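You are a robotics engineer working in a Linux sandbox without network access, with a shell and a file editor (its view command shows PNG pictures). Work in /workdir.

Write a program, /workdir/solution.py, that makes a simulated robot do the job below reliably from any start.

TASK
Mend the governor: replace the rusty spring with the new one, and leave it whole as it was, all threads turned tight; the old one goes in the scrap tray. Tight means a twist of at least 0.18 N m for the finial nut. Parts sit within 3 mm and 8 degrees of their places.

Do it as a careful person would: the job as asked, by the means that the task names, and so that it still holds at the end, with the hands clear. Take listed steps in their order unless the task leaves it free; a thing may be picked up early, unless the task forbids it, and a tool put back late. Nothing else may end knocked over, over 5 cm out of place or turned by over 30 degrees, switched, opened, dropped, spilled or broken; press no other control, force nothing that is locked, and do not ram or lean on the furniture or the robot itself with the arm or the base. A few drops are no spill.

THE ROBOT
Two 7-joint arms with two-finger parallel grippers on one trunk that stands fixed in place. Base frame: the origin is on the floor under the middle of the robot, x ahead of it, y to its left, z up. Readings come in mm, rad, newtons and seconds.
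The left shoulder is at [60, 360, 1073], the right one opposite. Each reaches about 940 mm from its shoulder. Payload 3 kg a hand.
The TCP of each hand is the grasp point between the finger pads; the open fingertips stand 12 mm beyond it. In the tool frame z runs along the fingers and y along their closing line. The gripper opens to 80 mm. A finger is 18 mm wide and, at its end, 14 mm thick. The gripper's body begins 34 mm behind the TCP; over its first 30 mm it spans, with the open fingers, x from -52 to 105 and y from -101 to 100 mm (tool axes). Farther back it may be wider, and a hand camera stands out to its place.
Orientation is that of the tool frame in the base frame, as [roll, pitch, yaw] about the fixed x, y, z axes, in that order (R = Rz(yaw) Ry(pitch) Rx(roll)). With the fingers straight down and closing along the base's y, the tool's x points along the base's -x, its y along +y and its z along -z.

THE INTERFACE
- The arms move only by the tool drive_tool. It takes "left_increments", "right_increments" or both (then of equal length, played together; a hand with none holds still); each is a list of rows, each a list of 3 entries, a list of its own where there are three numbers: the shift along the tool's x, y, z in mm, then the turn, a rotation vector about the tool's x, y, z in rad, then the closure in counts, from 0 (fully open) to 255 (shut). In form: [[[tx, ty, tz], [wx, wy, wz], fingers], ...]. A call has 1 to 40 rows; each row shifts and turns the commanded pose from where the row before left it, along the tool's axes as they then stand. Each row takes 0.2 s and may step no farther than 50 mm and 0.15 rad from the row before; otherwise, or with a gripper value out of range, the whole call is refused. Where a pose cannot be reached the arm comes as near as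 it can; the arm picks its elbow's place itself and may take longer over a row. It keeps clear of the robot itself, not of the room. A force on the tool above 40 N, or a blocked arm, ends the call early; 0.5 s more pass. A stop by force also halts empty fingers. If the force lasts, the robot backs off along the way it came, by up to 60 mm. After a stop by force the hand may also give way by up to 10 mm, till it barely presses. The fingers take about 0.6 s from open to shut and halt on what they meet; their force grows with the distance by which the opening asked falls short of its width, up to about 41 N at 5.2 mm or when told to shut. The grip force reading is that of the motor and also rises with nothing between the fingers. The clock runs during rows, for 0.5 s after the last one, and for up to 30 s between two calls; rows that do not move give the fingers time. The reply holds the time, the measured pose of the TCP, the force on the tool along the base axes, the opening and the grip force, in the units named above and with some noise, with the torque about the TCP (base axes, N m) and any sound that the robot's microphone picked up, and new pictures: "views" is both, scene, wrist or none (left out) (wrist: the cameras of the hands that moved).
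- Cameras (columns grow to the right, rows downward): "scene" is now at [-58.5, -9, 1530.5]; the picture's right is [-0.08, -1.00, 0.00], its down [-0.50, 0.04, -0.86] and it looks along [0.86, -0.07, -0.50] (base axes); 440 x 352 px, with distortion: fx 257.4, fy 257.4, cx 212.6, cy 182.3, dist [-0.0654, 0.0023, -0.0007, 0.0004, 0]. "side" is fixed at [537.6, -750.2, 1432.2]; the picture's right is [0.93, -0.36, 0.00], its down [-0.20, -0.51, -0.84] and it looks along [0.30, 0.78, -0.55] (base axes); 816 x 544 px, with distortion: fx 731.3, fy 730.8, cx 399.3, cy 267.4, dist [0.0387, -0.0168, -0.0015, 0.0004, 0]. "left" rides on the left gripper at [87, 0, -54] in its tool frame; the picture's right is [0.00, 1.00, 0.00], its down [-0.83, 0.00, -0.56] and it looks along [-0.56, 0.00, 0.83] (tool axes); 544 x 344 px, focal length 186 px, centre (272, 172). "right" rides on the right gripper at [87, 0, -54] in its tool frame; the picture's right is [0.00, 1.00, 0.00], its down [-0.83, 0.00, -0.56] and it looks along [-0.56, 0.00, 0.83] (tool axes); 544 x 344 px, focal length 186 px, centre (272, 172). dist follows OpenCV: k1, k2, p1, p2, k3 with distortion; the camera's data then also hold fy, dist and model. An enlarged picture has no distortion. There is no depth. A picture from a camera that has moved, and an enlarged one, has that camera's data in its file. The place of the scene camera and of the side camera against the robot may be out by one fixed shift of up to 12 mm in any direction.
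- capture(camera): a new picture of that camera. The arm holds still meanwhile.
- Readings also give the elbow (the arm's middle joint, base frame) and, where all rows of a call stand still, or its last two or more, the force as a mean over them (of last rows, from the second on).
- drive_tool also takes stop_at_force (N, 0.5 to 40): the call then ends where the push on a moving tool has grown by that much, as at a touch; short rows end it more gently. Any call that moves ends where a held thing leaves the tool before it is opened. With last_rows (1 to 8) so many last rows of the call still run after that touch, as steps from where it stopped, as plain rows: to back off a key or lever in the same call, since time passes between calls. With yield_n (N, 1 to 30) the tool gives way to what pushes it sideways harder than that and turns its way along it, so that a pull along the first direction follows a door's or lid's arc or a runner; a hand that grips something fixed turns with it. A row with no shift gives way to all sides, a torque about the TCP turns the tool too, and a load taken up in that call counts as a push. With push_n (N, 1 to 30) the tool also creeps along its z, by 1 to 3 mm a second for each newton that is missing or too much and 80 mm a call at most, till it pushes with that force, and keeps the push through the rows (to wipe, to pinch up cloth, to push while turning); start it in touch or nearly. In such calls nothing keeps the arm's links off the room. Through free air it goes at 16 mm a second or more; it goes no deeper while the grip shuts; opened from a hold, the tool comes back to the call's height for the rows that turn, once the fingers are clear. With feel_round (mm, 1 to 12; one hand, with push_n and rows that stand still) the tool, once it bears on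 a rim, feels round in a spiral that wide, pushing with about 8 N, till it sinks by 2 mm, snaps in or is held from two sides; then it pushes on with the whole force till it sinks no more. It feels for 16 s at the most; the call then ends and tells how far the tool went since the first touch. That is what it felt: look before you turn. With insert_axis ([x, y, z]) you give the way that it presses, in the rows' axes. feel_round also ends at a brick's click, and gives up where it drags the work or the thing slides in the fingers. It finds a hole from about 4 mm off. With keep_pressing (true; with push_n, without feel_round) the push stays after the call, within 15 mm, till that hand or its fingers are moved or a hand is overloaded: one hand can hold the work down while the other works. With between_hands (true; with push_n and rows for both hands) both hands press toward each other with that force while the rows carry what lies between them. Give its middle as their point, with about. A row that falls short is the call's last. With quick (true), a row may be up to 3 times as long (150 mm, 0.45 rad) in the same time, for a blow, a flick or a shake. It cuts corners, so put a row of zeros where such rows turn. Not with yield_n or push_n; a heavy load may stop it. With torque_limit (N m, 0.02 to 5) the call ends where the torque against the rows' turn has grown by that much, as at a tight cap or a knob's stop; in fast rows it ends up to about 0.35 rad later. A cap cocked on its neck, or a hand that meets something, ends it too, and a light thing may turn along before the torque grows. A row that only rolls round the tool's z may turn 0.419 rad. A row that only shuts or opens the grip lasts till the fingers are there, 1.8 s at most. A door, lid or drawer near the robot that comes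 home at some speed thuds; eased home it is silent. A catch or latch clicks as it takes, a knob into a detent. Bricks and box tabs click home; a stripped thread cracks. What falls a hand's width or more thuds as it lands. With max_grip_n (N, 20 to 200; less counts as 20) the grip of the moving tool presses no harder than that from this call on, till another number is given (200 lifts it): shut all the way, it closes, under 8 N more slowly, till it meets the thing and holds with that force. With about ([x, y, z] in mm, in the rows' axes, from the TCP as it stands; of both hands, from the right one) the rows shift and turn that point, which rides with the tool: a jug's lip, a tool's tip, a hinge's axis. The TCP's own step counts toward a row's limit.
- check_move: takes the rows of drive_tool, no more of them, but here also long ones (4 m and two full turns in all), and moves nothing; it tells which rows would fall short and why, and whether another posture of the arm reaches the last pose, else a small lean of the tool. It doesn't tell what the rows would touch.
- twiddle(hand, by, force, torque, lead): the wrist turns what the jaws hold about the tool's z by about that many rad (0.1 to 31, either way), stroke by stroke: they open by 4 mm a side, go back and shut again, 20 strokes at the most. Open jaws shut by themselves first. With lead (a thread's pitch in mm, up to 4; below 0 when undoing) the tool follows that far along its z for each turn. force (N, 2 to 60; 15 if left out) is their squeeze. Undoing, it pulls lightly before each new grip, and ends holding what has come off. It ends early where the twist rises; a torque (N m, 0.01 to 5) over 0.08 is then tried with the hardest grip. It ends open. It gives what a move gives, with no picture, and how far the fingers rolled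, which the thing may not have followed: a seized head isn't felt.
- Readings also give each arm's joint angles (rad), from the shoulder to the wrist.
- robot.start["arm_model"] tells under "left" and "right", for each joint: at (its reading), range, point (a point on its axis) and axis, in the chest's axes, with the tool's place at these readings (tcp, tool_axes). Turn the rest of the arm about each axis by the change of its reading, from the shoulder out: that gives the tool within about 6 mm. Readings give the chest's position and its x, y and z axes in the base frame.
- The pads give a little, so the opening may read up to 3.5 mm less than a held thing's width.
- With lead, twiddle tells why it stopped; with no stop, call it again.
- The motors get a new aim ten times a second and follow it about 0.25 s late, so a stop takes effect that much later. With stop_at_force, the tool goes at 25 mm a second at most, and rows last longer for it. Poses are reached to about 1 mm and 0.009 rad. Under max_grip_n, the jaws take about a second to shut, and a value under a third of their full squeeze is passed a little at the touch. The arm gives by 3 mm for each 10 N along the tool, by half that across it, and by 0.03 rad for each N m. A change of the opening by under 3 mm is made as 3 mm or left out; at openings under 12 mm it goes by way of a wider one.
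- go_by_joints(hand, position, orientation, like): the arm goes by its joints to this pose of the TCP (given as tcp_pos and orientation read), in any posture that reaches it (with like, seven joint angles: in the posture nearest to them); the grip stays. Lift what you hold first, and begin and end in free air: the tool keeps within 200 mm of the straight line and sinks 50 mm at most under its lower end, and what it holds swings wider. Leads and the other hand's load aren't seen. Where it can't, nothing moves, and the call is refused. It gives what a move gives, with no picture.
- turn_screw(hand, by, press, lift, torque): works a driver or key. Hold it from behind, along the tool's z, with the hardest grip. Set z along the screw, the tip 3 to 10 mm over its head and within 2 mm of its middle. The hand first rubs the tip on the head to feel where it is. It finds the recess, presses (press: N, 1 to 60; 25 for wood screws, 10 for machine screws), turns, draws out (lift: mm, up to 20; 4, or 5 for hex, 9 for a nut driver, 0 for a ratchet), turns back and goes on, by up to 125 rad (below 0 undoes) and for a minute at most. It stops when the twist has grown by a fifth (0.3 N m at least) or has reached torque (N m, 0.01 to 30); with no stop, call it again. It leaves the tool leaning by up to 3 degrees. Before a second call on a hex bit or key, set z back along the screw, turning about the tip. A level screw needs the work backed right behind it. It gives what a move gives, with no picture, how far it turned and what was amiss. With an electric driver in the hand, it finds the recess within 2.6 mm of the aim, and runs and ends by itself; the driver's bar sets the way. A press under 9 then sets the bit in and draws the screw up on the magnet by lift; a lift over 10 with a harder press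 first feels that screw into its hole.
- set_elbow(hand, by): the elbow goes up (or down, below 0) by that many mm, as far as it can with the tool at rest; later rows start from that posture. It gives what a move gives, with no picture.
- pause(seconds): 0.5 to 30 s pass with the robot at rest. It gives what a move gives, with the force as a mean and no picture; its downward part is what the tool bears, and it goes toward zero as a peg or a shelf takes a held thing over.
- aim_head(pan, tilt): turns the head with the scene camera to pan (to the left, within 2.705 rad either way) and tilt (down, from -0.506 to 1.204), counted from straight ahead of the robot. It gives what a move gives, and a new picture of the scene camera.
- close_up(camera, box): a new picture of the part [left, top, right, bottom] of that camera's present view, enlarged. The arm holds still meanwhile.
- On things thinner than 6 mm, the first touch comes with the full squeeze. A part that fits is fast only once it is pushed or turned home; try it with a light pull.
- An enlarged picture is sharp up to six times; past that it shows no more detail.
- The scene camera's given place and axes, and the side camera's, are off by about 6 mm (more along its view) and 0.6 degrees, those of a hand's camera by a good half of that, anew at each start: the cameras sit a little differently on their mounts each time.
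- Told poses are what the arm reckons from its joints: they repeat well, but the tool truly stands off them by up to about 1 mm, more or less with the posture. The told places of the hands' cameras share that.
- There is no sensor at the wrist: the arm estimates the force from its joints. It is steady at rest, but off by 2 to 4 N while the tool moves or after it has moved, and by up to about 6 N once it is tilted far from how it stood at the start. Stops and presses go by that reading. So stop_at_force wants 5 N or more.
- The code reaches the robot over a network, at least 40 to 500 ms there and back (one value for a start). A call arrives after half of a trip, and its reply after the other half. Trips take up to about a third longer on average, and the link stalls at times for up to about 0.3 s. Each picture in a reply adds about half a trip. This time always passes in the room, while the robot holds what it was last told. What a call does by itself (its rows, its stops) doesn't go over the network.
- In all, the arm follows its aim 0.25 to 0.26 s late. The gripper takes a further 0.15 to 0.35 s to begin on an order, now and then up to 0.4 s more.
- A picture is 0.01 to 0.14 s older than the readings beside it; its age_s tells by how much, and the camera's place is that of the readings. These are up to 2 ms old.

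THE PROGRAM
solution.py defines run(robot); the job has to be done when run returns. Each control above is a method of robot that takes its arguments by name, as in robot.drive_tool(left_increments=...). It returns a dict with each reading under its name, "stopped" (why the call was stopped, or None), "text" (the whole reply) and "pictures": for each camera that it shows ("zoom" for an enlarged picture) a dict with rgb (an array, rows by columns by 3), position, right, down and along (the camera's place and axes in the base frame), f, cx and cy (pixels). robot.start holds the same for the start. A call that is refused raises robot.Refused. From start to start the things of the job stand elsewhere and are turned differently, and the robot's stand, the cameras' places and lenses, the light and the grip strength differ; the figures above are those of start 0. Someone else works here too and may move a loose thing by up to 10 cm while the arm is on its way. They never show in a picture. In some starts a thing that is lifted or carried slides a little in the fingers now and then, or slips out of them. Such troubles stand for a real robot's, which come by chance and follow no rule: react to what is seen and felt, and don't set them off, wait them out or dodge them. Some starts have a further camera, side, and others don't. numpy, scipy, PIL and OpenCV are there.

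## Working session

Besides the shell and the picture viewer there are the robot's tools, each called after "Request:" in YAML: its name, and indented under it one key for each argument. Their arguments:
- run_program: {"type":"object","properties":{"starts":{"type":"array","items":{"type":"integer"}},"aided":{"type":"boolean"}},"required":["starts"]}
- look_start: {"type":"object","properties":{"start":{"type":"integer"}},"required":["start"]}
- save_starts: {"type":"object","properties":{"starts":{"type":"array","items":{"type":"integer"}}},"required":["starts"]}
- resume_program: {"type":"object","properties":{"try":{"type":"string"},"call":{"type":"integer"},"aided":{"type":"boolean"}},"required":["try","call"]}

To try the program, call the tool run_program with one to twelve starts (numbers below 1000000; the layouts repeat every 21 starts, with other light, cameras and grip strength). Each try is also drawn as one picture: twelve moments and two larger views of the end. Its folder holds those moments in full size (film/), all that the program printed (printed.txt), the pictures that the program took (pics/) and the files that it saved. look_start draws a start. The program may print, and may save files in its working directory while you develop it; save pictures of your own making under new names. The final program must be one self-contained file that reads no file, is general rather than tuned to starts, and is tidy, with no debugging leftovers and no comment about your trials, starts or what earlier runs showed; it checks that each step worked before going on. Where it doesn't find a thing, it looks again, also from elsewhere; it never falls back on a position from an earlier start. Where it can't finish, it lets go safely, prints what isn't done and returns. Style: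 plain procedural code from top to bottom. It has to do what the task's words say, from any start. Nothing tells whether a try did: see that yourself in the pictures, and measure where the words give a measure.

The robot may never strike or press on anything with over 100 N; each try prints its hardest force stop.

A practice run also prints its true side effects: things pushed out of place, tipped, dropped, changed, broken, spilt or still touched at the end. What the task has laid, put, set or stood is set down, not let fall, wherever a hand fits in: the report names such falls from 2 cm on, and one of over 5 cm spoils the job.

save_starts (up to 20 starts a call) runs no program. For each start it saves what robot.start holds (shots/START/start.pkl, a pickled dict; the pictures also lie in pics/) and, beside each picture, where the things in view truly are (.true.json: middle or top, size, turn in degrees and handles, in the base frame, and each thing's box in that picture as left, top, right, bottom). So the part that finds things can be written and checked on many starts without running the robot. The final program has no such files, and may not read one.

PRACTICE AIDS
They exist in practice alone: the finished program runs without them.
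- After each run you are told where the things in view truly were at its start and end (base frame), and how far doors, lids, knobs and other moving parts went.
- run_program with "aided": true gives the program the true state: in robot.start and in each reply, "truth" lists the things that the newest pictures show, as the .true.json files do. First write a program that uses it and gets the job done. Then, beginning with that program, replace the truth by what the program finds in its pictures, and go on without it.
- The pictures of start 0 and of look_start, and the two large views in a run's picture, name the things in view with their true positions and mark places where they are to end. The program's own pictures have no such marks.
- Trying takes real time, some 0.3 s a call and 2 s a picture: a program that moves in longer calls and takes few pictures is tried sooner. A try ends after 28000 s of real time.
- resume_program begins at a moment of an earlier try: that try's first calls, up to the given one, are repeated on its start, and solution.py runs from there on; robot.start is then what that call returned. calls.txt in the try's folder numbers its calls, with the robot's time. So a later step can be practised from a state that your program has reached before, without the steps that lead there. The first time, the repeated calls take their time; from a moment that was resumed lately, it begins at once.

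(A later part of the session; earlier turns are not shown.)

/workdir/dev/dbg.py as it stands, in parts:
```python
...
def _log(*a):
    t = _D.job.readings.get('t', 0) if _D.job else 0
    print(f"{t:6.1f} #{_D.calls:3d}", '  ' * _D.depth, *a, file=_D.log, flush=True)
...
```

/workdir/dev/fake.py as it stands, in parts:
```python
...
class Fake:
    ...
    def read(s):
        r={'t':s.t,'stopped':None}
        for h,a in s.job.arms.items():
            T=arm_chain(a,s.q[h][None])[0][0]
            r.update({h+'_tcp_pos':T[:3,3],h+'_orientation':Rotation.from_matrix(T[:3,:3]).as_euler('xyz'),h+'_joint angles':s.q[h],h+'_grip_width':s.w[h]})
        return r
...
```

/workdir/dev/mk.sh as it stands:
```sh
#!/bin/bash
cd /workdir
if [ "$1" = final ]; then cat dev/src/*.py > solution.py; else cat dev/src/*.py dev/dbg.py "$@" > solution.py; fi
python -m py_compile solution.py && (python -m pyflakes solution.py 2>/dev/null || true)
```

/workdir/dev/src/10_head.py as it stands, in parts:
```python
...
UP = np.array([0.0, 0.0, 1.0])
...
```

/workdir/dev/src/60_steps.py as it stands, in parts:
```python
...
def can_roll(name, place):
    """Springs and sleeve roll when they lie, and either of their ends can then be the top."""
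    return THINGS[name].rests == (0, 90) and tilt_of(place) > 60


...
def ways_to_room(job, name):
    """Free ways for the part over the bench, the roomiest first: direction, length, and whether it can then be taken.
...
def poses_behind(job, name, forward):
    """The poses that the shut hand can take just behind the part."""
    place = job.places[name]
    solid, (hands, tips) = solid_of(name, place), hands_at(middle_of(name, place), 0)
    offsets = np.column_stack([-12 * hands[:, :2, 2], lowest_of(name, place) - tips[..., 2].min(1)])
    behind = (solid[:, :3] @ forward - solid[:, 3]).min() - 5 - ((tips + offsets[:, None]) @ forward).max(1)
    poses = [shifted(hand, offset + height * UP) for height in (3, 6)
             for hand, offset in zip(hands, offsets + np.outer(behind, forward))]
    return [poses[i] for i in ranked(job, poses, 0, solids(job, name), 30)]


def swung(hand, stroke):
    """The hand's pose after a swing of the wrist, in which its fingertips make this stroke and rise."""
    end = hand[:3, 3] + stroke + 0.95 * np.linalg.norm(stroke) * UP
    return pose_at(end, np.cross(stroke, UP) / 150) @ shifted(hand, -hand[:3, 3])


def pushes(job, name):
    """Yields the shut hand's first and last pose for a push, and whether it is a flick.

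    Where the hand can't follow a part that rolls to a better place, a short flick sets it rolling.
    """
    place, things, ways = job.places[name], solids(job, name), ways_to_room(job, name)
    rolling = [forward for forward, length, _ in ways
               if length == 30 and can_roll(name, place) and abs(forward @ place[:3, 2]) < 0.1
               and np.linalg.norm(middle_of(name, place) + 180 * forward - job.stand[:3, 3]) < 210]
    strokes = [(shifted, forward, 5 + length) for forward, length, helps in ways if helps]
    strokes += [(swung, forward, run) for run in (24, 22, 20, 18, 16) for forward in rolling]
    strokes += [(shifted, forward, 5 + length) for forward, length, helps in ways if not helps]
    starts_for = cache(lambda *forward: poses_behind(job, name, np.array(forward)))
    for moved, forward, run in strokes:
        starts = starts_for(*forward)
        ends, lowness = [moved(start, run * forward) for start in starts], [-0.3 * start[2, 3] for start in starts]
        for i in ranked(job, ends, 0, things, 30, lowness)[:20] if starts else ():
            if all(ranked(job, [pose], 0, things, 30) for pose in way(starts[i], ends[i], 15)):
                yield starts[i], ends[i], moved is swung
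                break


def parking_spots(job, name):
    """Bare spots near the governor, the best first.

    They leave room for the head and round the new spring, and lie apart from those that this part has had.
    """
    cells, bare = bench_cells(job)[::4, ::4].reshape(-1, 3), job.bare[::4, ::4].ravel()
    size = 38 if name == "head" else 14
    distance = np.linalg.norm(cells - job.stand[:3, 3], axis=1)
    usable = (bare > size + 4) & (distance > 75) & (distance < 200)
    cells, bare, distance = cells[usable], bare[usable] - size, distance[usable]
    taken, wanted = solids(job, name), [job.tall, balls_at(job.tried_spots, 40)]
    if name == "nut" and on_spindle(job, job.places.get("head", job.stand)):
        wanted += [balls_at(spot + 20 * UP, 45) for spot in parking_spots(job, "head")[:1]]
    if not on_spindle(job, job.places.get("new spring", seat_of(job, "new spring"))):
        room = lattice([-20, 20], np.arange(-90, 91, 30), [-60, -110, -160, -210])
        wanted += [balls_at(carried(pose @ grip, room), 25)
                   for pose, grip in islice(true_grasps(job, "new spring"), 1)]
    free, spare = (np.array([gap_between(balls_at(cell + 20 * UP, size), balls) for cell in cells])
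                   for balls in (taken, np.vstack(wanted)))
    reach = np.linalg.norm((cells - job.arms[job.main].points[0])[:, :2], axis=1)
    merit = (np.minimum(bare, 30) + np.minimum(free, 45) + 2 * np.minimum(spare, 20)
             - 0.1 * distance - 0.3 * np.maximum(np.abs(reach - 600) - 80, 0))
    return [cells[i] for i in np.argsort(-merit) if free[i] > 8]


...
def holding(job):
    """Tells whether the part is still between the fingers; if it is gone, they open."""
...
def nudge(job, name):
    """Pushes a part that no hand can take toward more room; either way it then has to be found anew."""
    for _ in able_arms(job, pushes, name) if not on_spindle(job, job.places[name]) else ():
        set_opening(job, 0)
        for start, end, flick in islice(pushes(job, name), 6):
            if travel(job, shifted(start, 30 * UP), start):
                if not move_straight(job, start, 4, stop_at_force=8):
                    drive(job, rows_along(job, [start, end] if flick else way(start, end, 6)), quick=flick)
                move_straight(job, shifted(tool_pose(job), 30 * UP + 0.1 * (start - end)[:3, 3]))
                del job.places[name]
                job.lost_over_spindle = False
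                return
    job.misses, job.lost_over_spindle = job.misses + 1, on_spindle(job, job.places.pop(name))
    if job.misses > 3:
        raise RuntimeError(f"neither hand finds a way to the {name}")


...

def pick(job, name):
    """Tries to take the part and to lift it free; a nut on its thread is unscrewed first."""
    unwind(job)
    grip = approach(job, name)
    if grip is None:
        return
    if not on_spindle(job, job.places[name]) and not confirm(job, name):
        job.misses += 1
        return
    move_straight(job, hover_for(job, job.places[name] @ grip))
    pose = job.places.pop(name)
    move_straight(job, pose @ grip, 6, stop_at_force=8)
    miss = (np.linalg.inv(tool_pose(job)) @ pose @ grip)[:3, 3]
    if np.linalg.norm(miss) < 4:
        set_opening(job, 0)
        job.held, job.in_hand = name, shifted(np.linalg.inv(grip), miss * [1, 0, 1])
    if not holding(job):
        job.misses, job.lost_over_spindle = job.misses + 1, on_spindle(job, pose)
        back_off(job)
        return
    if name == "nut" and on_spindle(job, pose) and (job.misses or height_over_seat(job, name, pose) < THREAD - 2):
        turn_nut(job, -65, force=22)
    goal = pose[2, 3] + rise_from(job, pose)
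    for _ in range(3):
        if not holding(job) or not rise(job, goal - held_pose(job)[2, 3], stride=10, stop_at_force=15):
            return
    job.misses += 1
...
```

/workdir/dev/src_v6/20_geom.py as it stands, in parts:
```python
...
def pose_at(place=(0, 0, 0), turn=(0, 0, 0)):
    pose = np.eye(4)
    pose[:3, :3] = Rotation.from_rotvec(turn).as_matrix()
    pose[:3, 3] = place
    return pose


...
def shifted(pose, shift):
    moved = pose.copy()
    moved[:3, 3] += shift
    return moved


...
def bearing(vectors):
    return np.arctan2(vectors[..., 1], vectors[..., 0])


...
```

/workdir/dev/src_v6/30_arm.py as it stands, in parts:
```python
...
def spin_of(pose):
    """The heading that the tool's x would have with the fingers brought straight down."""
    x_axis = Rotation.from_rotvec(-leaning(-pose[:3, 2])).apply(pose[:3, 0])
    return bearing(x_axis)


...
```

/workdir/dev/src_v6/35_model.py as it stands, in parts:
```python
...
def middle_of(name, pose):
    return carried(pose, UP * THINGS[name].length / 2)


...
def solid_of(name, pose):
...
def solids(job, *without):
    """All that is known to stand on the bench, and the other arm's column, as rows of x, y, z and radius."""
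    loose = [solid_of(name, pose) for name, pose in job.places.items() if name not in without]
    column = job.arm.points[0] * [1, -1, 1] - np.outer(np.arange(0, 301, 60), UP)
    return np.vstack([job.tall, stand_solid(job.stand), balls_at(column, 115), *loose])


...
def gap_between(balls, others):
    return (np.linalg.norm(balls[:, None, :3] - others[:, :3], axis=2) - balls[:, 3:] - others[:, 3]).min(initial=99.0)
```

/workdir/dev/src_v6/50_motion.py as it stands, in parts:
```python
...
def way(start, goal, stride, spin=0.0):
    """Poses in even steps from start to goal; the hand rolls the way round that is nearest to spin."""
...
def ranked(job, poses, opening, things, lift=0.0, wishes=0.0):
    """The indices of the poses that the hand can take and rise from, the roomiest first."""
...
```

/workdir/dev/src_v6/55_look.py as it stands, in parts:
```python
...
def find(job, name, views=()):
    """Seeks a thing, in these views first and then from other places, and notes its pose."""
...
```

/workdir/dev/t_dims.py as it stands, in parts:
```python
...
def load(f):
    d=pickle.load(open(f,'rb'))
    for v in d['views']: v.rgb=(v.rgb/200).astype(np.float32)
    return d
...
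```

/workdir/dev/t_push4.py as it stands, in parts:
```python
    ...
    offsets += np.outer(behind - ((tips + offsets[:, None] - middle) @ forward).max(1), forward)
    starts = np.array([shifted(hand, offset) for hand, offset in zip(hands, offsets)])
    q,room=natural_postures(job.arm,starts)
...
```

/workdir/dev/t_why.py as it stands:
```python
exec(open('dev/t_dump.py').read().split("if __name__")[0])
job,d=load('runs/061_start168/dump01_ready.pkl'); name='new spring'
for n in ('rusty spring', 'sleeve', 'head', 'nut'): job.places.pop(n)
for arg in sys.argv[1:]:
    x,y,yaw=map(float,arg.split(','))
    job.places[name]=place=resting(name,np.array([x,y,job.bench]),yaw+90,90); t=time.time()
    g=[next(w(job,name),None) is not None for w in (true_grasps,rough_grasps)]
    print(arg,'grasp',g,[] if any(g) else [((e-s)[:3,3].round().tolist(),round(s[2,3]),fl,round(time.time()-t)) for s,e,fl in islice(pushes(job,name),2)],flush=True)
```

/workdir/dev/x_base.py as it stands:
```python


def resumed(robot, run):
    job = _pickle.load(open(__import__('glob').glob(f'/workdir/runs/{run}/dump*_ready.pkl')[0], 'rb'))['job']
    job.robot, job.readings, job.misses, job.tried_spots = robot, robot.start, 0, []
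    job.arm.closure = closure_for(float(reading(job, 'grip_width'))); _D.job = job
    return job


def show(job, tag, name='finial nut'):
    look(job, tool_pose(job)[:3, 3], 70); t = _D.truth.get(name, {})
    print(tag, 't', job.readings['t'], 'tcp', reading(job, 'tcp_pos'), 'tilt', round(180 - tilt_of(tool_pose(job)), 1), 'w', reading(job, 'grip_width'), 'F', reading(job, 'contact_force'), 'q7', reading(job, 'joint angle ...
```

```bash
cd /workdir && grep -A120 'bring new spring' runs/068_start126/log.txt | grep -v 'check_move\|elbow' | cut -c1-200 | head -90
```

```text
 409.6 #144  bring new spring spindle
 409.6 #144    pick new spring
 409.6 #144      nudge new spring
 480.5 #152      = pick held None tcp [ 861.7 -119.7  809. ] tilt 31 head -88 q [ 0.47  1.27 -0.21  0.81 -0.39  0.87 -0.95] w 0.0 g 29.8 cpu 79.9
 480.5 #152    find new spring
 514.1 #173        fit19 new spring found 0.86 mid [ 879.  -269.2  749.5] tilt 90.0 moved [ 1.5 -0.8 -5.7] | err [-0.   0.8 -1.5] true tilt 90 yaw 95.0
 514.1 #173        fit20 new spring found 0.76 mid [ 878.7 -269.   750.5] tilt 90.0 moved [-0.3  0.2  0. ] | err [-0.3  1.  -0.5] true tilt 90 yaw 95.0
 514.1 #173        fit21 new spring found 0.87 mid [ 878.8 -269.2  749.5] tilt 87.7 moved [-0.2 -0.   0. ] | err [-0.2  0.8 -1.5] true tilt 90 yaw 95.0
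 514.1 #173    pick new spring
 522.7 #179        fit22 new spring found 0.99 mid [ 877.8 -269.6  750.4] tilt 90.0 moved [-1.2 -0.4 -0.1] | err [-1.2  0.4 -0.6] true tilt 90 yaw 95.0
 526.6 #181        > drive_tool {'stop_at_force': 8} tcp [ 871.8 -270.6  761.5] w 37.1 F [-0.8  0.8 -0.2] | stopped in row 8 (right hand): touch; the commanded pose now lies on the row's line, as far 
 528.1 #182      = pick held None tcp [ 863.  -270.9  805.7] tilt 10 head -175 q [ 0.2   1.12 -0.14  1.04  0.15  0.81 -0.04] w 37.1 g 0.0 cpu 0.3
 528.1 #182    find new spring
 556.9 #203        fit23 new spring found 0.83 mid [ 879.  -269.1  749.8] tilt 90.0 moved [ 1.5 -0.7 -5.4] | err [-0.   0.9 -1.2] true tilt 90 yaw 95.0
 556.9 #203        fit24 new spring found 0.81 mid [ 878.6 -269.   750.5] tilt 90.0 moved [-0.4  0.1  0. ] | err [-0.4  1.  -0.5] true tilt 90 yaw 95.0
 556.9 #203        fit25 new spring found 0.84 mid [ 878.8 -269.1  750. ] tilt 92.7 moved [-0.2  0.   0.2] | err [-0.2  0.9 -1. ] true tilt 90 yaw 95.0
 556.9 #203    pick new spring
 565.1 #209        fit26 new spring found 0.98 mid [ 877.7 -269.1  750.4] tilt 90.0 moved [-0.9 -0.2 -0.1] | err [-1.3  0.9 -0.6] true tilt 90 yaw 95.0
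 569.0 #211        > drive_tool {'stop_at_force': 8} tcp [ 869.5 -269.2  762.6] w 37.1 F [2.4 1.2 1.6] | stopped in row 8 (right hand): touch; the commanded pose now lies on the row's line, as far alo
 570.5 #212      = pick held None tcp [ 852.2 -271.   803.5] tilt 20 head -175 q [ 0.31  1.02 -0.26  1.33  0.38  0.48 -0.18] w 37.1 g 0.1 cpu 0.4
 570.5 #212    find new spring
 600.3 #233        fit27 new spring found 0.86 mid [ 878.9 -269.   750. ] tilt 90.0 moved [ 1.4 -0.6 -5.2] | err [-0.1  1.  -1. ] true tilt 90 yaw 95.0
 600.3 #233        fit28 new spring found 0.83 mid [ 878.7 -268.9  750.5] tilt 90.0 moved [-0.2  0.1  0. ] | err [-0.3  1.1 -0.5] true tilt 90 yaw 95.0
 600.3 #233        fit29 new spring found 0.84 mid [ 878.7 -269.   750.1] tilt 92.3 moved [-0.2 -0.   0.1] | err [-0.3  1.  -0.9] true tilt 90 yaw 95.0
 600.3 #233    pick new spring
 615.1 #240        fit30 new spring found 0.75 mid [ 878.8 -269.   750.5] tilt 90.0 moved [ 0.1 -0.  -0. ] | err [-0.2  1.  -0.5] true tilt 90 yaw 95.0
 619.1 #242        > drive_tool {'stop_at_force': 8} tcp [ 871.1 -269.   762.5] w 36.9 F [-1.3  2.   1.9] | stopped in row 8 (right hand): touch; the commanded pose now lies on the row's line, as far 
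 620.6 #243      = pick held None tcp [ 854.8 -271.8  803. ] tilt 20 head 5 q [-0.21  1.07  0.42  1.29 -0.64  0.54 -2.79] w 37.1 g 0.1 cpu 0.6
 620.6 #243    find new spring
 652.6 #264        fit31 new spring found 0.76 mid [ 878.8 -269.1  749.5] tilt 90.0 moved [ 1.3 -0.7 -5.6] | err [-0.2  0.9 -1.5] true tilt 90 yaw 95.0
 652.6 #264        fit32 new spring found 0.71 mid [ 878.5 -269.   750.5] tilt 90.0 moved [-0.3  0.1  0. ] | err [-0.5  1.  -0.5] true tilt 90 yaw 95.0
 652.6 #264        fit33 new spring found 0.77 mid [ 878.8 -269.2  749.5] tilt 90.5 moved [ 0.  -0.  -0.1] | err [-0.2  0.8 -1.5] true tilt 90 yaw 95.0
 652.6 #264    pick new spring
 665.5 #270        fit34 new spring found 0.98 mid [ 878.8 -268.9  750.5] tilt 90.0 moved [0.  0.2 0. ] | err [-0.2  1.1 -0.5] true tilt 90 yaw 95.0
 669.3 #272        > drive_tool {'stop_at_force': 8} tcp [ 872.5 -270.9  761.9] w 37.1 F [ 0.3 -0.7  0.9] | stopped in row 8 (right hand): touch; the commanded pose now lies on the row's line, as far 
 670.8 #273      = pick held None tcp [ 864.3 -271.   805.9] tilt 10 head 6 q [-0.19  1.2   0.54  1.01 -0.63  0.89 -2.88] w 37.1 g 0.1 cpu 0.6
 670.8 #273    find new spring
 704.3 #295        fit35 new spring found 0.84 mid [ 879.  -269.   749.5] tilt 90.0 moved [ 1.5 -0.7 -5.7] | err [-0.   1.  -1.5] true tilt 90 yaw 95.0
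 704.3 #295        fit36 new spring found 0.73 mid [ 878.5 -268.9  750.5] tilt 90.0 moved [-0.4  0.1  0. ] | err [-0.5  1.1 -0.5] true tilt 90 yaw 95.0
 704.3 #295        fit37 new spring found 0.83 mid [ 879.  -269.1  749.5] tilt 88.1 moved [-0.  -0.1 -0. ] | err [-0.   0.9 -1.5] true tilt 90 yaw 95.0
 704.3 #295    pick new spring
 717.3 #301        fit38 new spring found 0.98 mid [ 879.1 -268.9  750.5] tilt 90.0 moved [ 0.1  0.1 -0. ] | err [ 0.1  1.1 -0.5] true tilt 90 yaw 95.0
 721.0 #303        > drive_tool {'stop_at_force': 8} tcp [ 872.4 -269.1  761.6] w 37.1 F [-1.5  1.5 -0.1] | stopped in row 8 (right hand): touch; the commanded pose now lies on the row's line, as far 
 722.5 #304      = pick held None tcp [ 865.1 -270.6  805.3] tilt 10 head 5 q [-0.14  1.18  0.44  1.   -0.51  0.88 -2.92] w 37.1 g 0.0 cpu 0.6
 722.5 #304    find new spring
 755.9 #325        fit39 new spring found 0.72 mid [ 879.1 -268.9  749.6] tilt 90.0 moved [ 1.6 -3.5 -5.6] | err [ 0.1  1.1 -1.4] true tilt 90 yaw 95.0
 755.9 #325        fit40 new spring found 0.71 mid [ 878.9 -269.   750.5] tilt 90.0 moved [-0.2 -0.1  0. ] | err [-0.1  1.  -0.5] true tilt 90 yaw 95.0
 755.9 #325        fit41 new spring found 0.75 mid [ 879.  -269.   749.6] tilt 88.5 moved [-0.1 -0.1 -0. ] | err [-0.   1.  -1.4] true tilt 90 yaw 95.0
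 755.9 #325    pick new spring
 770.6 #332        fit42 new spring found 0.98 mid [ 878.9 -269.   750.5] tilt 90.0 moved [ 0.1 -0.   0. ] | err [-0.1  1.  -0.5] true tilt 90 yaw 95.0
 774.4 #334        > drive_tool {'stop_at_force': 8} tcp [ 871.9 -269.3  761.7] w 37.1 F [-0.2 -0.4 -1. ] | stopped in row 8 (right hand): touch; the commanded pose now lies on the row's line, as far 
 775.9 #335      = pick held None tcp [ 864.7 -270.6  804.8] tilt 10 head 5 q [-0.16  1.19  0.48  1.   -0.57  0.89 -2.9 ] w 37.1 g 0.0 cpu 0.7
 775.9 #335    find new spring
 807.9 #356        fit43 new spring found 0.84 mid [ 879.2 -269.3  749.8] tilt 90.0 moved [ 1.7 -0.9 -5.4] | err [ 0.2  0.7 -1.2] true tilt 90 yaw 95.0
 807.9 #356        fit44 new spring found 0.79 mid [ 878.9 -269.2  750.5] tilt 90.0 moved [-0.3  0.1  0. ] | err [-0.1  0.8 -0.5] true tilt 90 yaw 95.0
 807.9 #356        fit45 new spring found 0.84 mid [ 879.1 -269.3  749.8] tilt 87.9 moved [-0.1 -0.1  0. ] | err [ 0.1  0.7 -1.2] true tilt 90 yaw 95.0
 807.9 #356    pick new spring
 820.8 #362        fit46 new spring found 0.98 mid [ 879.2 -268.9  750.5] tilt 90.0 moved [-0.   0.4 -0. ] | err [ 0.2  1.1 -0.5] true tilt 90 yaw 95.0
 824.8 #364        > drive_tool {'stop_at_force': 8} tcp [ 873.  -269.6  761.8] w 37.1 F [-1.4  1.8 -0.7] | stopped in row 8 (right hand): touch; the commanded pose now lies on the row's line, as far 
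 826.3 #365      = pick held None tcp [ 864.4 -270.9  805.9] tilt 10 head 6 q [-0.21  1.21  0.57  1.   -0.66  0.9  -2.88] w 37.1 g 0.1 cpu 0.6
 826.3 #365    find new spring
 859.6 #387        fit47 new spring found 0.85 mid [ 878.9 -269.2  749.3] tilt 90.0 moved [ 1.5 -0.8 -5.9] | err [-0.1  0.8 -1.7] true tilt 90 yaw 95.0
 859.6 #387        fit48 new spring found 0.68 mid [ 878.4 -269.   750.5] tilt 90.0 moved [-0.5  0.2  0. ] | err [-0.6  1.  -0.5] true tilt 90 yaw 95.0
 859.6 #387        fit49 new spring found 0.86 mid [ 879.  -269.3  749.2] tilt 88.1 moved [ 0.  -0.1 -0.1] | err [-0.   0.7 -1.8] true tilt 90 yaw 95.0
 859.6 #387    pick new spring
 872.5 #393        fit50 new spring found 0.98 mid [ 879.2 -269.   750.5] tilt 90.0 moved [0.2 0.3 0. ] | err [ 0.2  1.  -0.5] true tilt 90 yaw 95.0
 877.5 #396      = pick held None tcp [ 864.9 -270.4  802.2] tilt 10 head 6 q [-0.14  1.19  0.44  1.   -0.52  0.87 -2.92] w 37.1 g 0.0 cpu 0.6
 877.5 #396    find new spring
 909.2 #417        fit51 new spring found 0.85 mid [ 878.9 -269.   749.8] tilt 90.0 moved [ 1.5 -0.6 -5.4] | err [-0.1  1.  -1.2] true tilt 90 yaw 95.0
 909.2 #417        fit52 new spring found 0.76 mid [ 878.6 -268.9  750.5] tilt 90.0 moved [-0.3  0.1  0. ] | err [-0.4  1.1 -0.5] true tilt 90 yaw 95.0
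 909.2 #417        fit53 new spring found 0.85 mid [ 879.  -269.1  749.7] tilt 89.1 moved [ 0.  -0.1 -0.1] | err [-0.   0.9 -1.3] true tilt 90 yaw 95.0
 909.2 #417    pick new spring
 922.0 #423        fit54 new spring found 0.97 mid [ 879.1 -269.2  750.5] tilt 90.0 moved [ 0.1 -0.2 -0. ] | err [ 0.1  0.8 -0.5] true tilt 90 yaw 95.0
 927.2 #426      = pick held None tcp [ 865.8 -271.   801. ] tilt 10 head 5 q [-0.18  1.22  0.53  0.98 -0.62  0.9  -2.89] w 37.1 g 0.0 cpu 0.5
 927.2 #426    find new spring
 960.4 #448        fit55 new spring found 0.74 mid [ 878.6 -269.   749.7] tilt 90.0 moved [ 1.2 -0.6 -5.5] | err [-0.4  1.  -1.3] true tilt 90 yaw 95.0
 960.4 #448        fit56 new spring found 0.61 mid [ 879.3 -268.9  750.5] tilt 90.0 moved [0.7 0.1 0. ] | err [ 0.3  1.1 -0.5] true tilt 90 yaw 95.0
 960.4 #448        fit57 new spring found 0.75 mid [ 878.7 -269.   749.6] tilt 90.1 moved [ 0.1  0.  -0.1] | err [-0.3  1.  -1.4] true tilt 90 yaw 95.0
 960.4 #448    pick new spring
 973.3 #454        fit58 new spring found 0.99 mid [ 879.  -269.1  750.5] tilt 90.0 moved [ 0.3 -0.1 -0. ] | err [-0.   0.9 -0.5] true tilt 90 yaw 95.0
 978.3 #457      = pick held None tcp [ 865.8 -271.   801.4] tilt 10 head 5 q [-0.13  1.19  0.43  0.99 -0.51  0.87 -2.93] w 37.1 g 0.1 cpu 0.6
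 978.3 #457    find new spring
1010.1 #478        fit59 new spring found 0.82 mid [ 879.3 -269.1  749.3] tilt 90.0 moved [ 1.8 -0.7 -5.9] | err [ 0.3  0.9 -1.7] true tilt 90 yaw 95.0
1010.1 #478        fit60 new spring found 0.66 mid [ 878.7 -268.8  750.5] tilt 90.0 moved [-0.7  0.3  0. ] | err [-0.3  1.2 -0.5] true tilt 90 yaw 95.0
1010.1 #478        fit61 new spring found 0.84 mid [ 879.2 -269.2  749.3] tilt 92.4 moved [-0.1 -0.1  0. ] | err [ 0.2  0.8 -1.7] true tilt 90 yaw 95.0
1010.1 #478    pick new spring
1023.0 #484        fit62 new spring found 0.99 mid [ 879.  -269.1  750.5] tilt 90.0 moved [-0.3  0.   0. ] | err [ 0.   0.9 -0.5] true tilt 90 yaw 95.0
1026.8 #486        > drive_tool {'stop_at_force': 8} tcp [ 872.6 -268.7  761.8] w 37.1 F [-1.2 -0.2 -0.9] | stopped in row 8 (right hand): touch; the commanded pose now lies on the row's line, as far 
1028.3 #487      = pick held None tcp [ 864.6 -270.6  804.9] tilt 10 head 5 q [-0.17  1.2   0.51  1.   -0.6   0.89 -2.89] w 37.1 g 0.0 cpu 0.5
1028.3 #487    find new spring
```

```bash
cd /workdir && python - <<'EOF'
p='dev/src/60_steps.py'; s=open(p).read()
a=s.index('def swung(hand, stroke):'); b=s.index('def parking_spots(job, name):')
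new='''def pushes(job, name):
    """Yields the shut hand's first and last pose for a push, and whether it is a flick.

    Where the hand can't follow a part that rolls to a better place, a short, rising flick sets it
    rolling, if need be with a swing of the wrist.
    """
    place, things, ways = job.places[name], solids(job, name), ways_to_room(job, name)
    rolling = [forward for forward, length, _ in ways
               if length == 30 and can_roll(name, place) and abs(forward @ place[:3, 2]) < 0.1
               and np.linalg.norm(middle_of(name, place) + 180 * forward - job.stand[:3, 3]) < 210]
    strokes = [(forward, 5 + length, 0, 0) for forward, length, helps in ways if helps]
    strokes += [(forward, run, run, swing) for swing, run, forward in product((0, 0.13), range(23, 14, -1), rolling)]
    strokes += [(forward, 5 + length, 0, 0) for forward, length, helps in ways if not helps]
    starts_for = cache(lambda *forward: poses_behind(job, name, np.array(forward)))
    for forward, run, climb, swing in strokes:
        starts = starts_for(*forward)
        ends = [pose_at(start[:3, 3] + run * forward + climb * UP, swing * np.cross(forward, UP))
                @ shifted(start, -start[:3, 3]) for start in starts]
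        for i in ranked(job, ends, 0, things, 30, [-0.3 * start[2, 3] for start in starts])[:20] if starts else ():
            if all(ranked(job, [pose], 0, things, 30) for pose in way(starts[i], ends[i], 15)):
                yield starts[i], ends[i], climb > 0
                break


'''
s=s[:a]+new+s[b:]
s=s.replace(", quick=flick)",")")
s=s.replace('''def pick(job, name):''','''def heed_clutter(job, name, pose):
    """The fingers were stopped short of the part: whatever else was seen lying round it counts as solid from now on."""
    known = np.vstack([solids(job), solid_of(name, pose)])
    around = job.clutter[np.linalg.norm(job.clutter[:, :3] - middle_of(name, pose), axis=1) < 70]
    job.tall = np.vstack([job.tall, *[ball for ball in around if gap_between(ball[None], known) > 3]])


def pick(job, name):''')
s=s.replace('''        job.held, job.in_hand = name, shifted(np.linalg.inv(grip), miss * [1, 0, 1])
''','''        job.held, job.in_hand = name, shifted(np.linalg.inv(grip), miss * [1, 0, 1])
    elif job.misses:
        heed_clutter(job, name, pose)
''')
open(p,'w').write(s)
EOF
awk 'length>120' dev/src/*.py; sed -n '/^def pick/,/^def check_grip/p' dev/src/60_steps.py;  (python dev/t_why.py 866,-128,-88 867,-127,-88 868,-134,-87 868,-142,-87 868,-150,-87 > /tmp/f1.txt 2>&1 &); timeout 560 python dev/t_why.py 869,-160,-87 870,-175,-87 866,-113,-87 865,-100,-86 867,-75,-87; sleep 20; cat /tmp/f1.txt
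```

```text
def pick(job, name):
    """Tries to take the part and to lift it free; a nut on its thread is unscrewed first."""
    unwind(job)
    grip = approach(job, name)
    if grip is None:
        return
    if not on_spindle(job, job.places[name]) and not confirm(job, name):
        job.misses += 1
        return
    move_straight(job, hover_for(job, job.places[name] @ grip))
    pose = job.places.pop(name)
    move_straight(job, pose @ grip, 6, stop_at_force=8)
    miss = (np.linalg.inv(tool_pose(job)) @ pose @ grip)[:3, 3]
    if np.linalg.norm(miss) < 4:
        set_opening(job, 0)
        job.held, job.in_hand = name, shifted(np.linalg.inv(grip), miss * [1, 0, 1])
    elif job.misses:
        heed_clutter(job, name, pose)
    if not holding(job):
        job.misses, job.lost_over_spindle = job.misses + 1, on_spindle(job, pose)
        back_off(job)
        return
    if name == "nut" and on_spindle(job, pose) and (job.misses or height_over_seat(job, name, pose) < THREAD - 2):
        turn_nut(job, -65, force=22)
    goal = pose[2, 3] + rise_from(job, pose)
    for _ in range(3):
        if not holding(job) or not rise(job, goal - held_pose(job)[2, 3], stride=10, stop_at_force=15):
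            return
    job.misses += 1
    if holding(job):
        let_go(job)


def check_grip(job):
869,-160,-87 grasp [False, False] [([-1.0, 17.0, 17.0], 762, True, 34), ([-1.0, 16.0, 16.0], 762, True, 34)]
870,-175,-87 grasp [False, False] [([-1.0, 23.0, 23.0], 762, True, 36), ([-1.0, 22.0, 22.0], 762, True, 36)]
866,-113,-87 grasp [False, False] [([1.0, -23.0, 23.0], 765, True, 29), ([1.0, -22.0, 22.0], 765, True, 29)]
865,-100,-86 grasp [False, False] [([2.0, -23.0, 23.0], 761, True, 31), ([2.0, -22.0, 22.0], 761, True, 31)]
867,-75,-87 grasp [False, True] []
866,-128,-88 grasp [False, False] [([1.0, -15.0, 15.0], 761, True, 31), ([1.0, -22.0, 22.0], 761, True, 32)]
867,-127,-88 grasp [False, False] [([1.0, -16.0, 16.0], 761, True, 34), ([1.0, -15.0, 15.0], 761, True, 34)]
868,-134,-87 grasp [False, False] [([1.0, -15.0, 15.0], 764, True, 35)]
```

```bash
cd /workdir && python - <<'EOF'
p='dev/src/60_steps.py'; s=open(p).read()
s=s.replace('''    strokes = [(forward, 5 + length, 0, 0) for forward, length, helps in ways if helps]
    strokes += [(forward, run, run, swing) for swing, run, forward in product((0, 0.13), range(23, 14, -1), rolling)]
''','''    flicks = sorted(product(range(15, 24), (0, 0.05, 0.13)), key=lambda flick: 60 * flick[1] - flick[0])
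    strokes = [(forward, 5 + length, 0, 0) for forward, length, helps in ways if helps]
    strokes += [(forward, run, run, swing) for run, swing in flicks for forward in rolling]
''')
open(p,'w').write(s)
EOF
cat > /tmp/x.py <<'EOF'


def run(robot):
    import glob
    best = min(glob.glob('/workdir/runs/068_start*/'), key=lambda d: min(abs(float(l.split()[1]) - robot.start['t']) for l in open(d + 'calls.txt') if l[0].isdigit() and 'close_up' in l) if len(open(d + 'calls.txt').readlines()) > 205 else 99)
    job = resumed(robot, best.split('/')[-2]); print(best)
    job.places.pop('rusty spring')
    for line in open(best + 'log.txt'):
        if 'bring new spring' in line: break
        for n in ('nut', 'head', 'sleeve'):
            if f' {n} found' in line and 'fit' in line:
                job.places[n] = _pickle.load(open(best + 'fit%02d.pkl' % int(line.split('fit')[1].split()[0]), 'rb'))['pose']
    job.lost_over_spindle = False
    name = 'new spring'
    for _ in range(12):
        if name not in job.places: find(job, name)
        print(middle_of(name, job.places[name]), round(np.degrees(bearing(job.places[name][:3, 2]))))
        pick(job, name)
        if holding(job): print('held'); break
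_pushes = pushes
def pushes(job, name):
    for s, e, f in _pushes(job, name):
        _log('  push', (e - s)[:3, 3], 'swing', round(Rotation.from_matrix(e[:3, :3] @ s[:3, :3].T).magnitude(), 2), 'start', s[:3, 3], 'spin', round(np.degrees(spin_of(s)))); yield s, e, f
EOF
dev/mk.sh dev/x_base.py /tmp/x.py; for r in 126 168 189 210 231; do grep 'bring new spring' runs/068_start$r/log.txt; done; python dev/t_why.py 866,-128,-88 867,-127,-88; head -3 runs/068_start189/calls.txt
```

```text
 409.6 #144  bring new spring spindle
 431.5 #146  bring new spring spindle
 414.2 #147  bring new spring spindle
 424.8 #146  bring new spring spindle
 397.3 #146  bring new spring spindle
866,-128,-88 grasp [False, False] [([1.0, -20.0, 20.0], 764, True, 39), ([1.0, -19.0, 19.0], 761, True, 40)]
867,-127,-88 grasp [False, False] [([1.0, -21.0, 21.0], 761, True, 40), ([1.0, -20.0, 20.0], 761, True, 40)]
1 0.6 s check_move
2 3.3 s drive_tool
3 3.5 s check_move
```

```bash
cd /workdir && python - <<'EOF'
p='dev/src/60_steps.py'; s=open(p).read()
a=s.index("    poses = [shifted(hand, offset + height * UP) for height in (3, 6)"); b=s.index('def pushes(job, name):')
s=s[:a]+'''    for height in (3, 6):
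        poses = [shifted(hand, offset + height * UP) for hand, offset in zip(hands, offsets + np.outer(behind, forward))]
        order = ranked(job, poses, 0, solids(job, name), 30)
        if order:
            break
    return [poses[i] for i in order]


'''+s[b:]
s=s.replace('''    behind = (solid[:, :3] @ forward - solid[:, 3]).min() - 5 - ((tips + offsets[:, None]) @ forward).max(1)
''','''    behind = (solid[:, :3] @ forward - solid[:, 3]).min() - 5 - ((tips + offsets[:, None]) @ forward).max(1)
    offsets += np.outer(behind, forward)
''').replace("zip(hands, offsets + np.outer(behind, forward))]","zip(hands, offsets)]")
s=s.replace('''can take just behind the part."""''','''can take just behind the part, as low as may be."""''')
s=s.replace("ranked(job, ends, 0, things, 30, [-0.3 * start[2, 3] for start in starts])[:20]","ranked(job, ends, 0, things, 30)[:20]")
open(p,'w').write(s)
EOF
dev/mk.sh dev/x_base.py /tmp/x.py; awk 'length>120' dev/src/*.py
```

```text
(no output)
```

Request:
resume_program:
  try: "068_start189"
  call: 147
  aided: true

```text
start 189: the program ran to its end; ended at 537 s after 38 calls; force stops 0; side effects: gv spring is still touched; picture: runs/069_start189/film.png
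truly, at the start (base frame, mm): spring middle [866.0, -128.0, 751.0], turned -88.0 degrees; governor sleeve middle [800.0, -155.0, 850.0], turned -90.0 degrees; three-ball governor head middle [805.0, -155.0, 886.0], turned -90.0 degrees; finial nut middle [800.0, -155.0, 925.0], turned -90.0 degrees; rusty spring middle [800.0, -155.0, 826.0], turned -90.0 degrees; scrap tray top [735.0, -5.0, 744.0], turned -90.0 degrees; pressure gauge middle [650.0, 114.0, 749.0], turned -82.0 degrees; brown card box right front ear middle [680.0, 202.0, 741.0], turned to -0.0 degrees (shut 90.0, open 0.0); steam whistle middle [741.0, 114.0, 749.0], turned -100.0 degrees
truly, at the end (base frame, mm): spring middle [872.0, -192.0, 781.0], turned -92.0 degrees; governor sleeve middle [638.0, -245.0, 750.0], turned -10.0 degrees; three-ball governor head middle [667.0, -150.0, 766.0], turned -91.0 degrees; finial nut middle [710.0, -233.0, 753.0], turned -3.0 degrees; rusty spring middle [734.0, -2.0, 758.0], turned 123.0 degrees; scrap tray top [735.0, -5.0, 744.0], turned -90.0 degrees; peg board middle [765.0, -310.0, 750.0], turned -90.0 degrees; leaflet middle [1067.0, -163.0, 873.0], turned -89.0 degrees; scrap tray middle [735.0, -5.0, 752.0], turned -90.0 degrees; red handwheel middle [825.0, 110.0, 749.0], turned -90.0 degrees; bronze injector middle [904.0, 114.0, 749.0], turned -78.0 degrees; steam whistle middle [741.0, 114.0, 749.0], turned -100.0 degrees; pressure gauge middle [650.0, 114.0, 749.0], turned -82.0 degrees; brown card box right back ear middle [858.0, 202.0, 741.0], turned to 0.0 degrees (shut 90.0, open 0.0); brown card box right side middle [770.0, 202.0, 741.0], turned to 0.0 degrees (shut 90.0, open 0.0); brown card box right lid wing middle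 [944.0, 212.0, 741.0], turned to 0.0 degrees (shut 90.0, open 0.0)
truly, parts that move: brown card box right front ear turns from 90 (shut) to 0 (open) degrees: -0 at the start, -0 to -0 on the way, -0 at the end; brown card box right side turns from 90 (shut) to 0 (open) degrees: 0 at the start, 0 to 0 on the way, 0 at the end; brown card box right back ear turns from 90 (shut) to 0 (open) degrees: 0 at the start, 0 to 0 on the way, 0 at the end; brown card box right lid wing turns from 90 (shut) to 0 (open) degrees: 0 at the start, 0 to 0 on the way, 0 at the end; brown card box inner wall turns from 90 (shut) to 0 (open) degrees: 0 at the start, 0 to 0 on the way, 0 at the end; brown card box front wall turns from 90 (shut) to 0 (open) degrees: -0 at the start, -0 to -0 on the way, -0 at the end
/workdir/runs/068_start189/
[ 864.8 -128.   749.4] -178
[ 870.8 -192.4  749.4] 5
held
```

Request:
resume_program:
  try: "068_start231"
  call: 146
  aided: true

```text
start 231: the program crashed; ended at 758 s after 109 calls; force stops 0; side effects: none; picture: runs/070_start231/film.png
truly, at the start (base frame, mm): spring middle [866.0, -128.0, 751.0], turned -88.0 degrees; governor sleeve middle [800.0, -155.0, 850.0], turned -90.0 degrees; three-ball governor head middle [805.0, -155.0, 886.0], turned -90.0 degrees; finial nut middle [800.0, -155.0, 925.0], turned -90.0 degrees; rusty spring middle [800.0, -155.0, 826.0], turned -90.0 degrees; scrap tray top [735.0, -5.0, 744.0], turned -90.0 degrees; pressure gauge middle [650.0, 114.0, 749.0], turned -82.0 degrees; brown card box right front ear middle [680.0, 202.0, 741.0], turned to -0.0 degrees (shut 90.0, open 0.0); steam whistle middle [741.0, 114.0, 749.0], turned -100.0 degrees; brown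 card box inner wall middle [633.0, 315.0, 741.0], turned to 0.0 degrees (shut 90.0, open 0.0); brown card box wall top middle [657.0, 315.0, 741.0], turned to -0.0 degrees (shut 90.0, open 0.0); brown card box right side middle [770.0, 202.0, 741.0], turned to 0.0 degrees (shut 90.0, open 0.0); brown card box front wall middle [682.0, 315.0, 741.0], turned to -0.0 degrees (shut 90.0, open 0.0); brown card box middle [770.0, 315.0, 741.0], turned -90.0 degrees
truly, at the end (base frame, mm): spring middle [930.0, -165.0, 751.0], turned -71.0 degrees; governor sleeve middle [637.0, -235.0, 750.0], turned -89.0 degrees; three-ball governor head middle [681.0, -138.0, 766.0], turned -90.0 degrees; finial nut middle [710.0, -235.0, 753.0], turned -3.0 degrees; rusty spring middle [734.0, -9.0, 758.0], turned -28.0 degrees; scrap tray top [735.0, -5.0, 744.0], turned -90.0 degrees; peg board middle [765.0, -310.0, 750.0], turned -90.0 degrees; scrap tray middle [735.0, -5.0, 752.0], turned -90.0 degrees; leaflet middle [1067.0, -163.0, 873.0], turned -89.0 degrees; red handwheel middle [825.0, 110.0, 749.0], turned -90.0 degrees; steam whistle middle [741.0, 114.0, 749.0], turned -100.0 degrees; pressure gauge middle [650.0, 114.0, 749.0], turned -82.0 degrees; bronze injector middle [904.0, 114.0, 749.0], turned -78.0 degrees; brown card box right side middle [770.0, 202.0, 741.0], turned to 0.0 degrees (shut 90.0, open 0.0); brown card box right back ear middle [858.0, 202.0, 741.0], turned to 0.0 degrees (shut 90.0, open 0.0); brown card box right front ear middle [680.0, 202.0, 741.0], turned to -0.0 degrees (shut 90.0, open 0.0)
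truly, parts that move: brown card box right front ear turns from 90 (shut) to 0 (open) degrees: -0 at the start, -0 to -0 on the way, -0 at the end; brown card box inner wall turns from 90 (shut) to 0 (open) degrees: 0 at the start, 0 to 0 on the way, 0 at the end; brown card box wall top turns from 90 (shut) to 0 (open) degrees: -0 at the start, -0 to -0 on the way, -0 at the end; brown card box right side turns from 90 (shut) to 0 (open) degrees: 0 at the start, 0 to 0 on the way, 0 at the end; brown card box front wall turns from 90 (shut) to 0 (open) degrees: -0 at the start, -0 to -0 on the way, -0 at the end; brown card box right back ear turns from 90 (shut) to 0 (open) degrees: 0 at the start, 0 to 0 on the way, 0 at the end; brown card box right lid wing turns from 90 (shut) to 0 (open) degrees: 0 at the start, 0 to 0 on the way, 0 at the end
/workdir/runs/068_start231/
[ 867.7 -129.7  750.4] 2
[901.4 -81.3 750.4] 19
[901.5 -81.3 750.4] 19
[901.3 -81.1 750.4] 19
[ 930.9 -166.5  750.4] 19
[ 931.1 -166.4  750.4] 19
Traceback (most recent call last):
  File "solution.py", line 1708, in run
    pick(job, name)
    ~~~~^^^^^^^^^^^
  File "solution.py", line 1649, in g
    try: r = f(job, *a, **k)
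             ~^^^^^^^^^^^^^^
  File "solution.py", line 1384, in pick
    grip = approach(job, name)
  File "solution.py", line 1370, in approach
    nudge(job, name)
    ~~~~~^^^^^^^^^^^
  File "solution.py", line 1649, in g
    try: r = f(job, *a, **k)
             ~^^^^^^^^^^^^^^
  File "solution.py", line 1355, in nudge
    raise RuntimeError(f"neither hand finds a way to the {name}")
RuntimeError: neither hand finds a way to the new spring
```

```bash
cd /workdir && cat > /tmp/y.py <<'EOF'

_pushes = pushes
def pushes(job, name):
    for s, e, f in _pushes(job, name):
        _log('  push', (e - s)[:3, 3], 'swing', round(Rotation.from_matrix(e[:3, :3] @ s[:3, :3].T).magnitude(), 2), 'start', s[:3, 3], 'spin', round(np.degrees(spin_of(s)))); yield s, e, f
EOF
cat /tmp/y.py >> dev/dbg.py; dev/mk.sh; grep -h 'push ' runs/069*/log.txt runs/070*/log.txt; cp -r dev/src dev/src_v7
```

```text
 414.4 #  0        push [  0.7 -20.   20. ] swing 0.05 start [ 859.4 -100.7  759.7] spin 90
 446.2 #  1        push [  0.7 -20.   20. ] swing 0.05 start [ 859.4 -100.7  759.7] spin 90
 397.4 #  0        push [  0.5 -15.   15. ] swing 0.13 start [ 862.9 -103.3  759.4] spin 90
 428.7 #  1        push [  0.5 -15.   15. ] swing 0.13 start [ 862.9 -103.3  759.4] spin 90
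 608.3 # 63        push [  4.8 -14.2  15. ] swing 0.0 start [884.5 -54.  758.3] spin 15
 633.0 # 64        push [  4.8 -14.2  15. ] swing 0.0 start [884.5 -54.  758.3] spin 15
```

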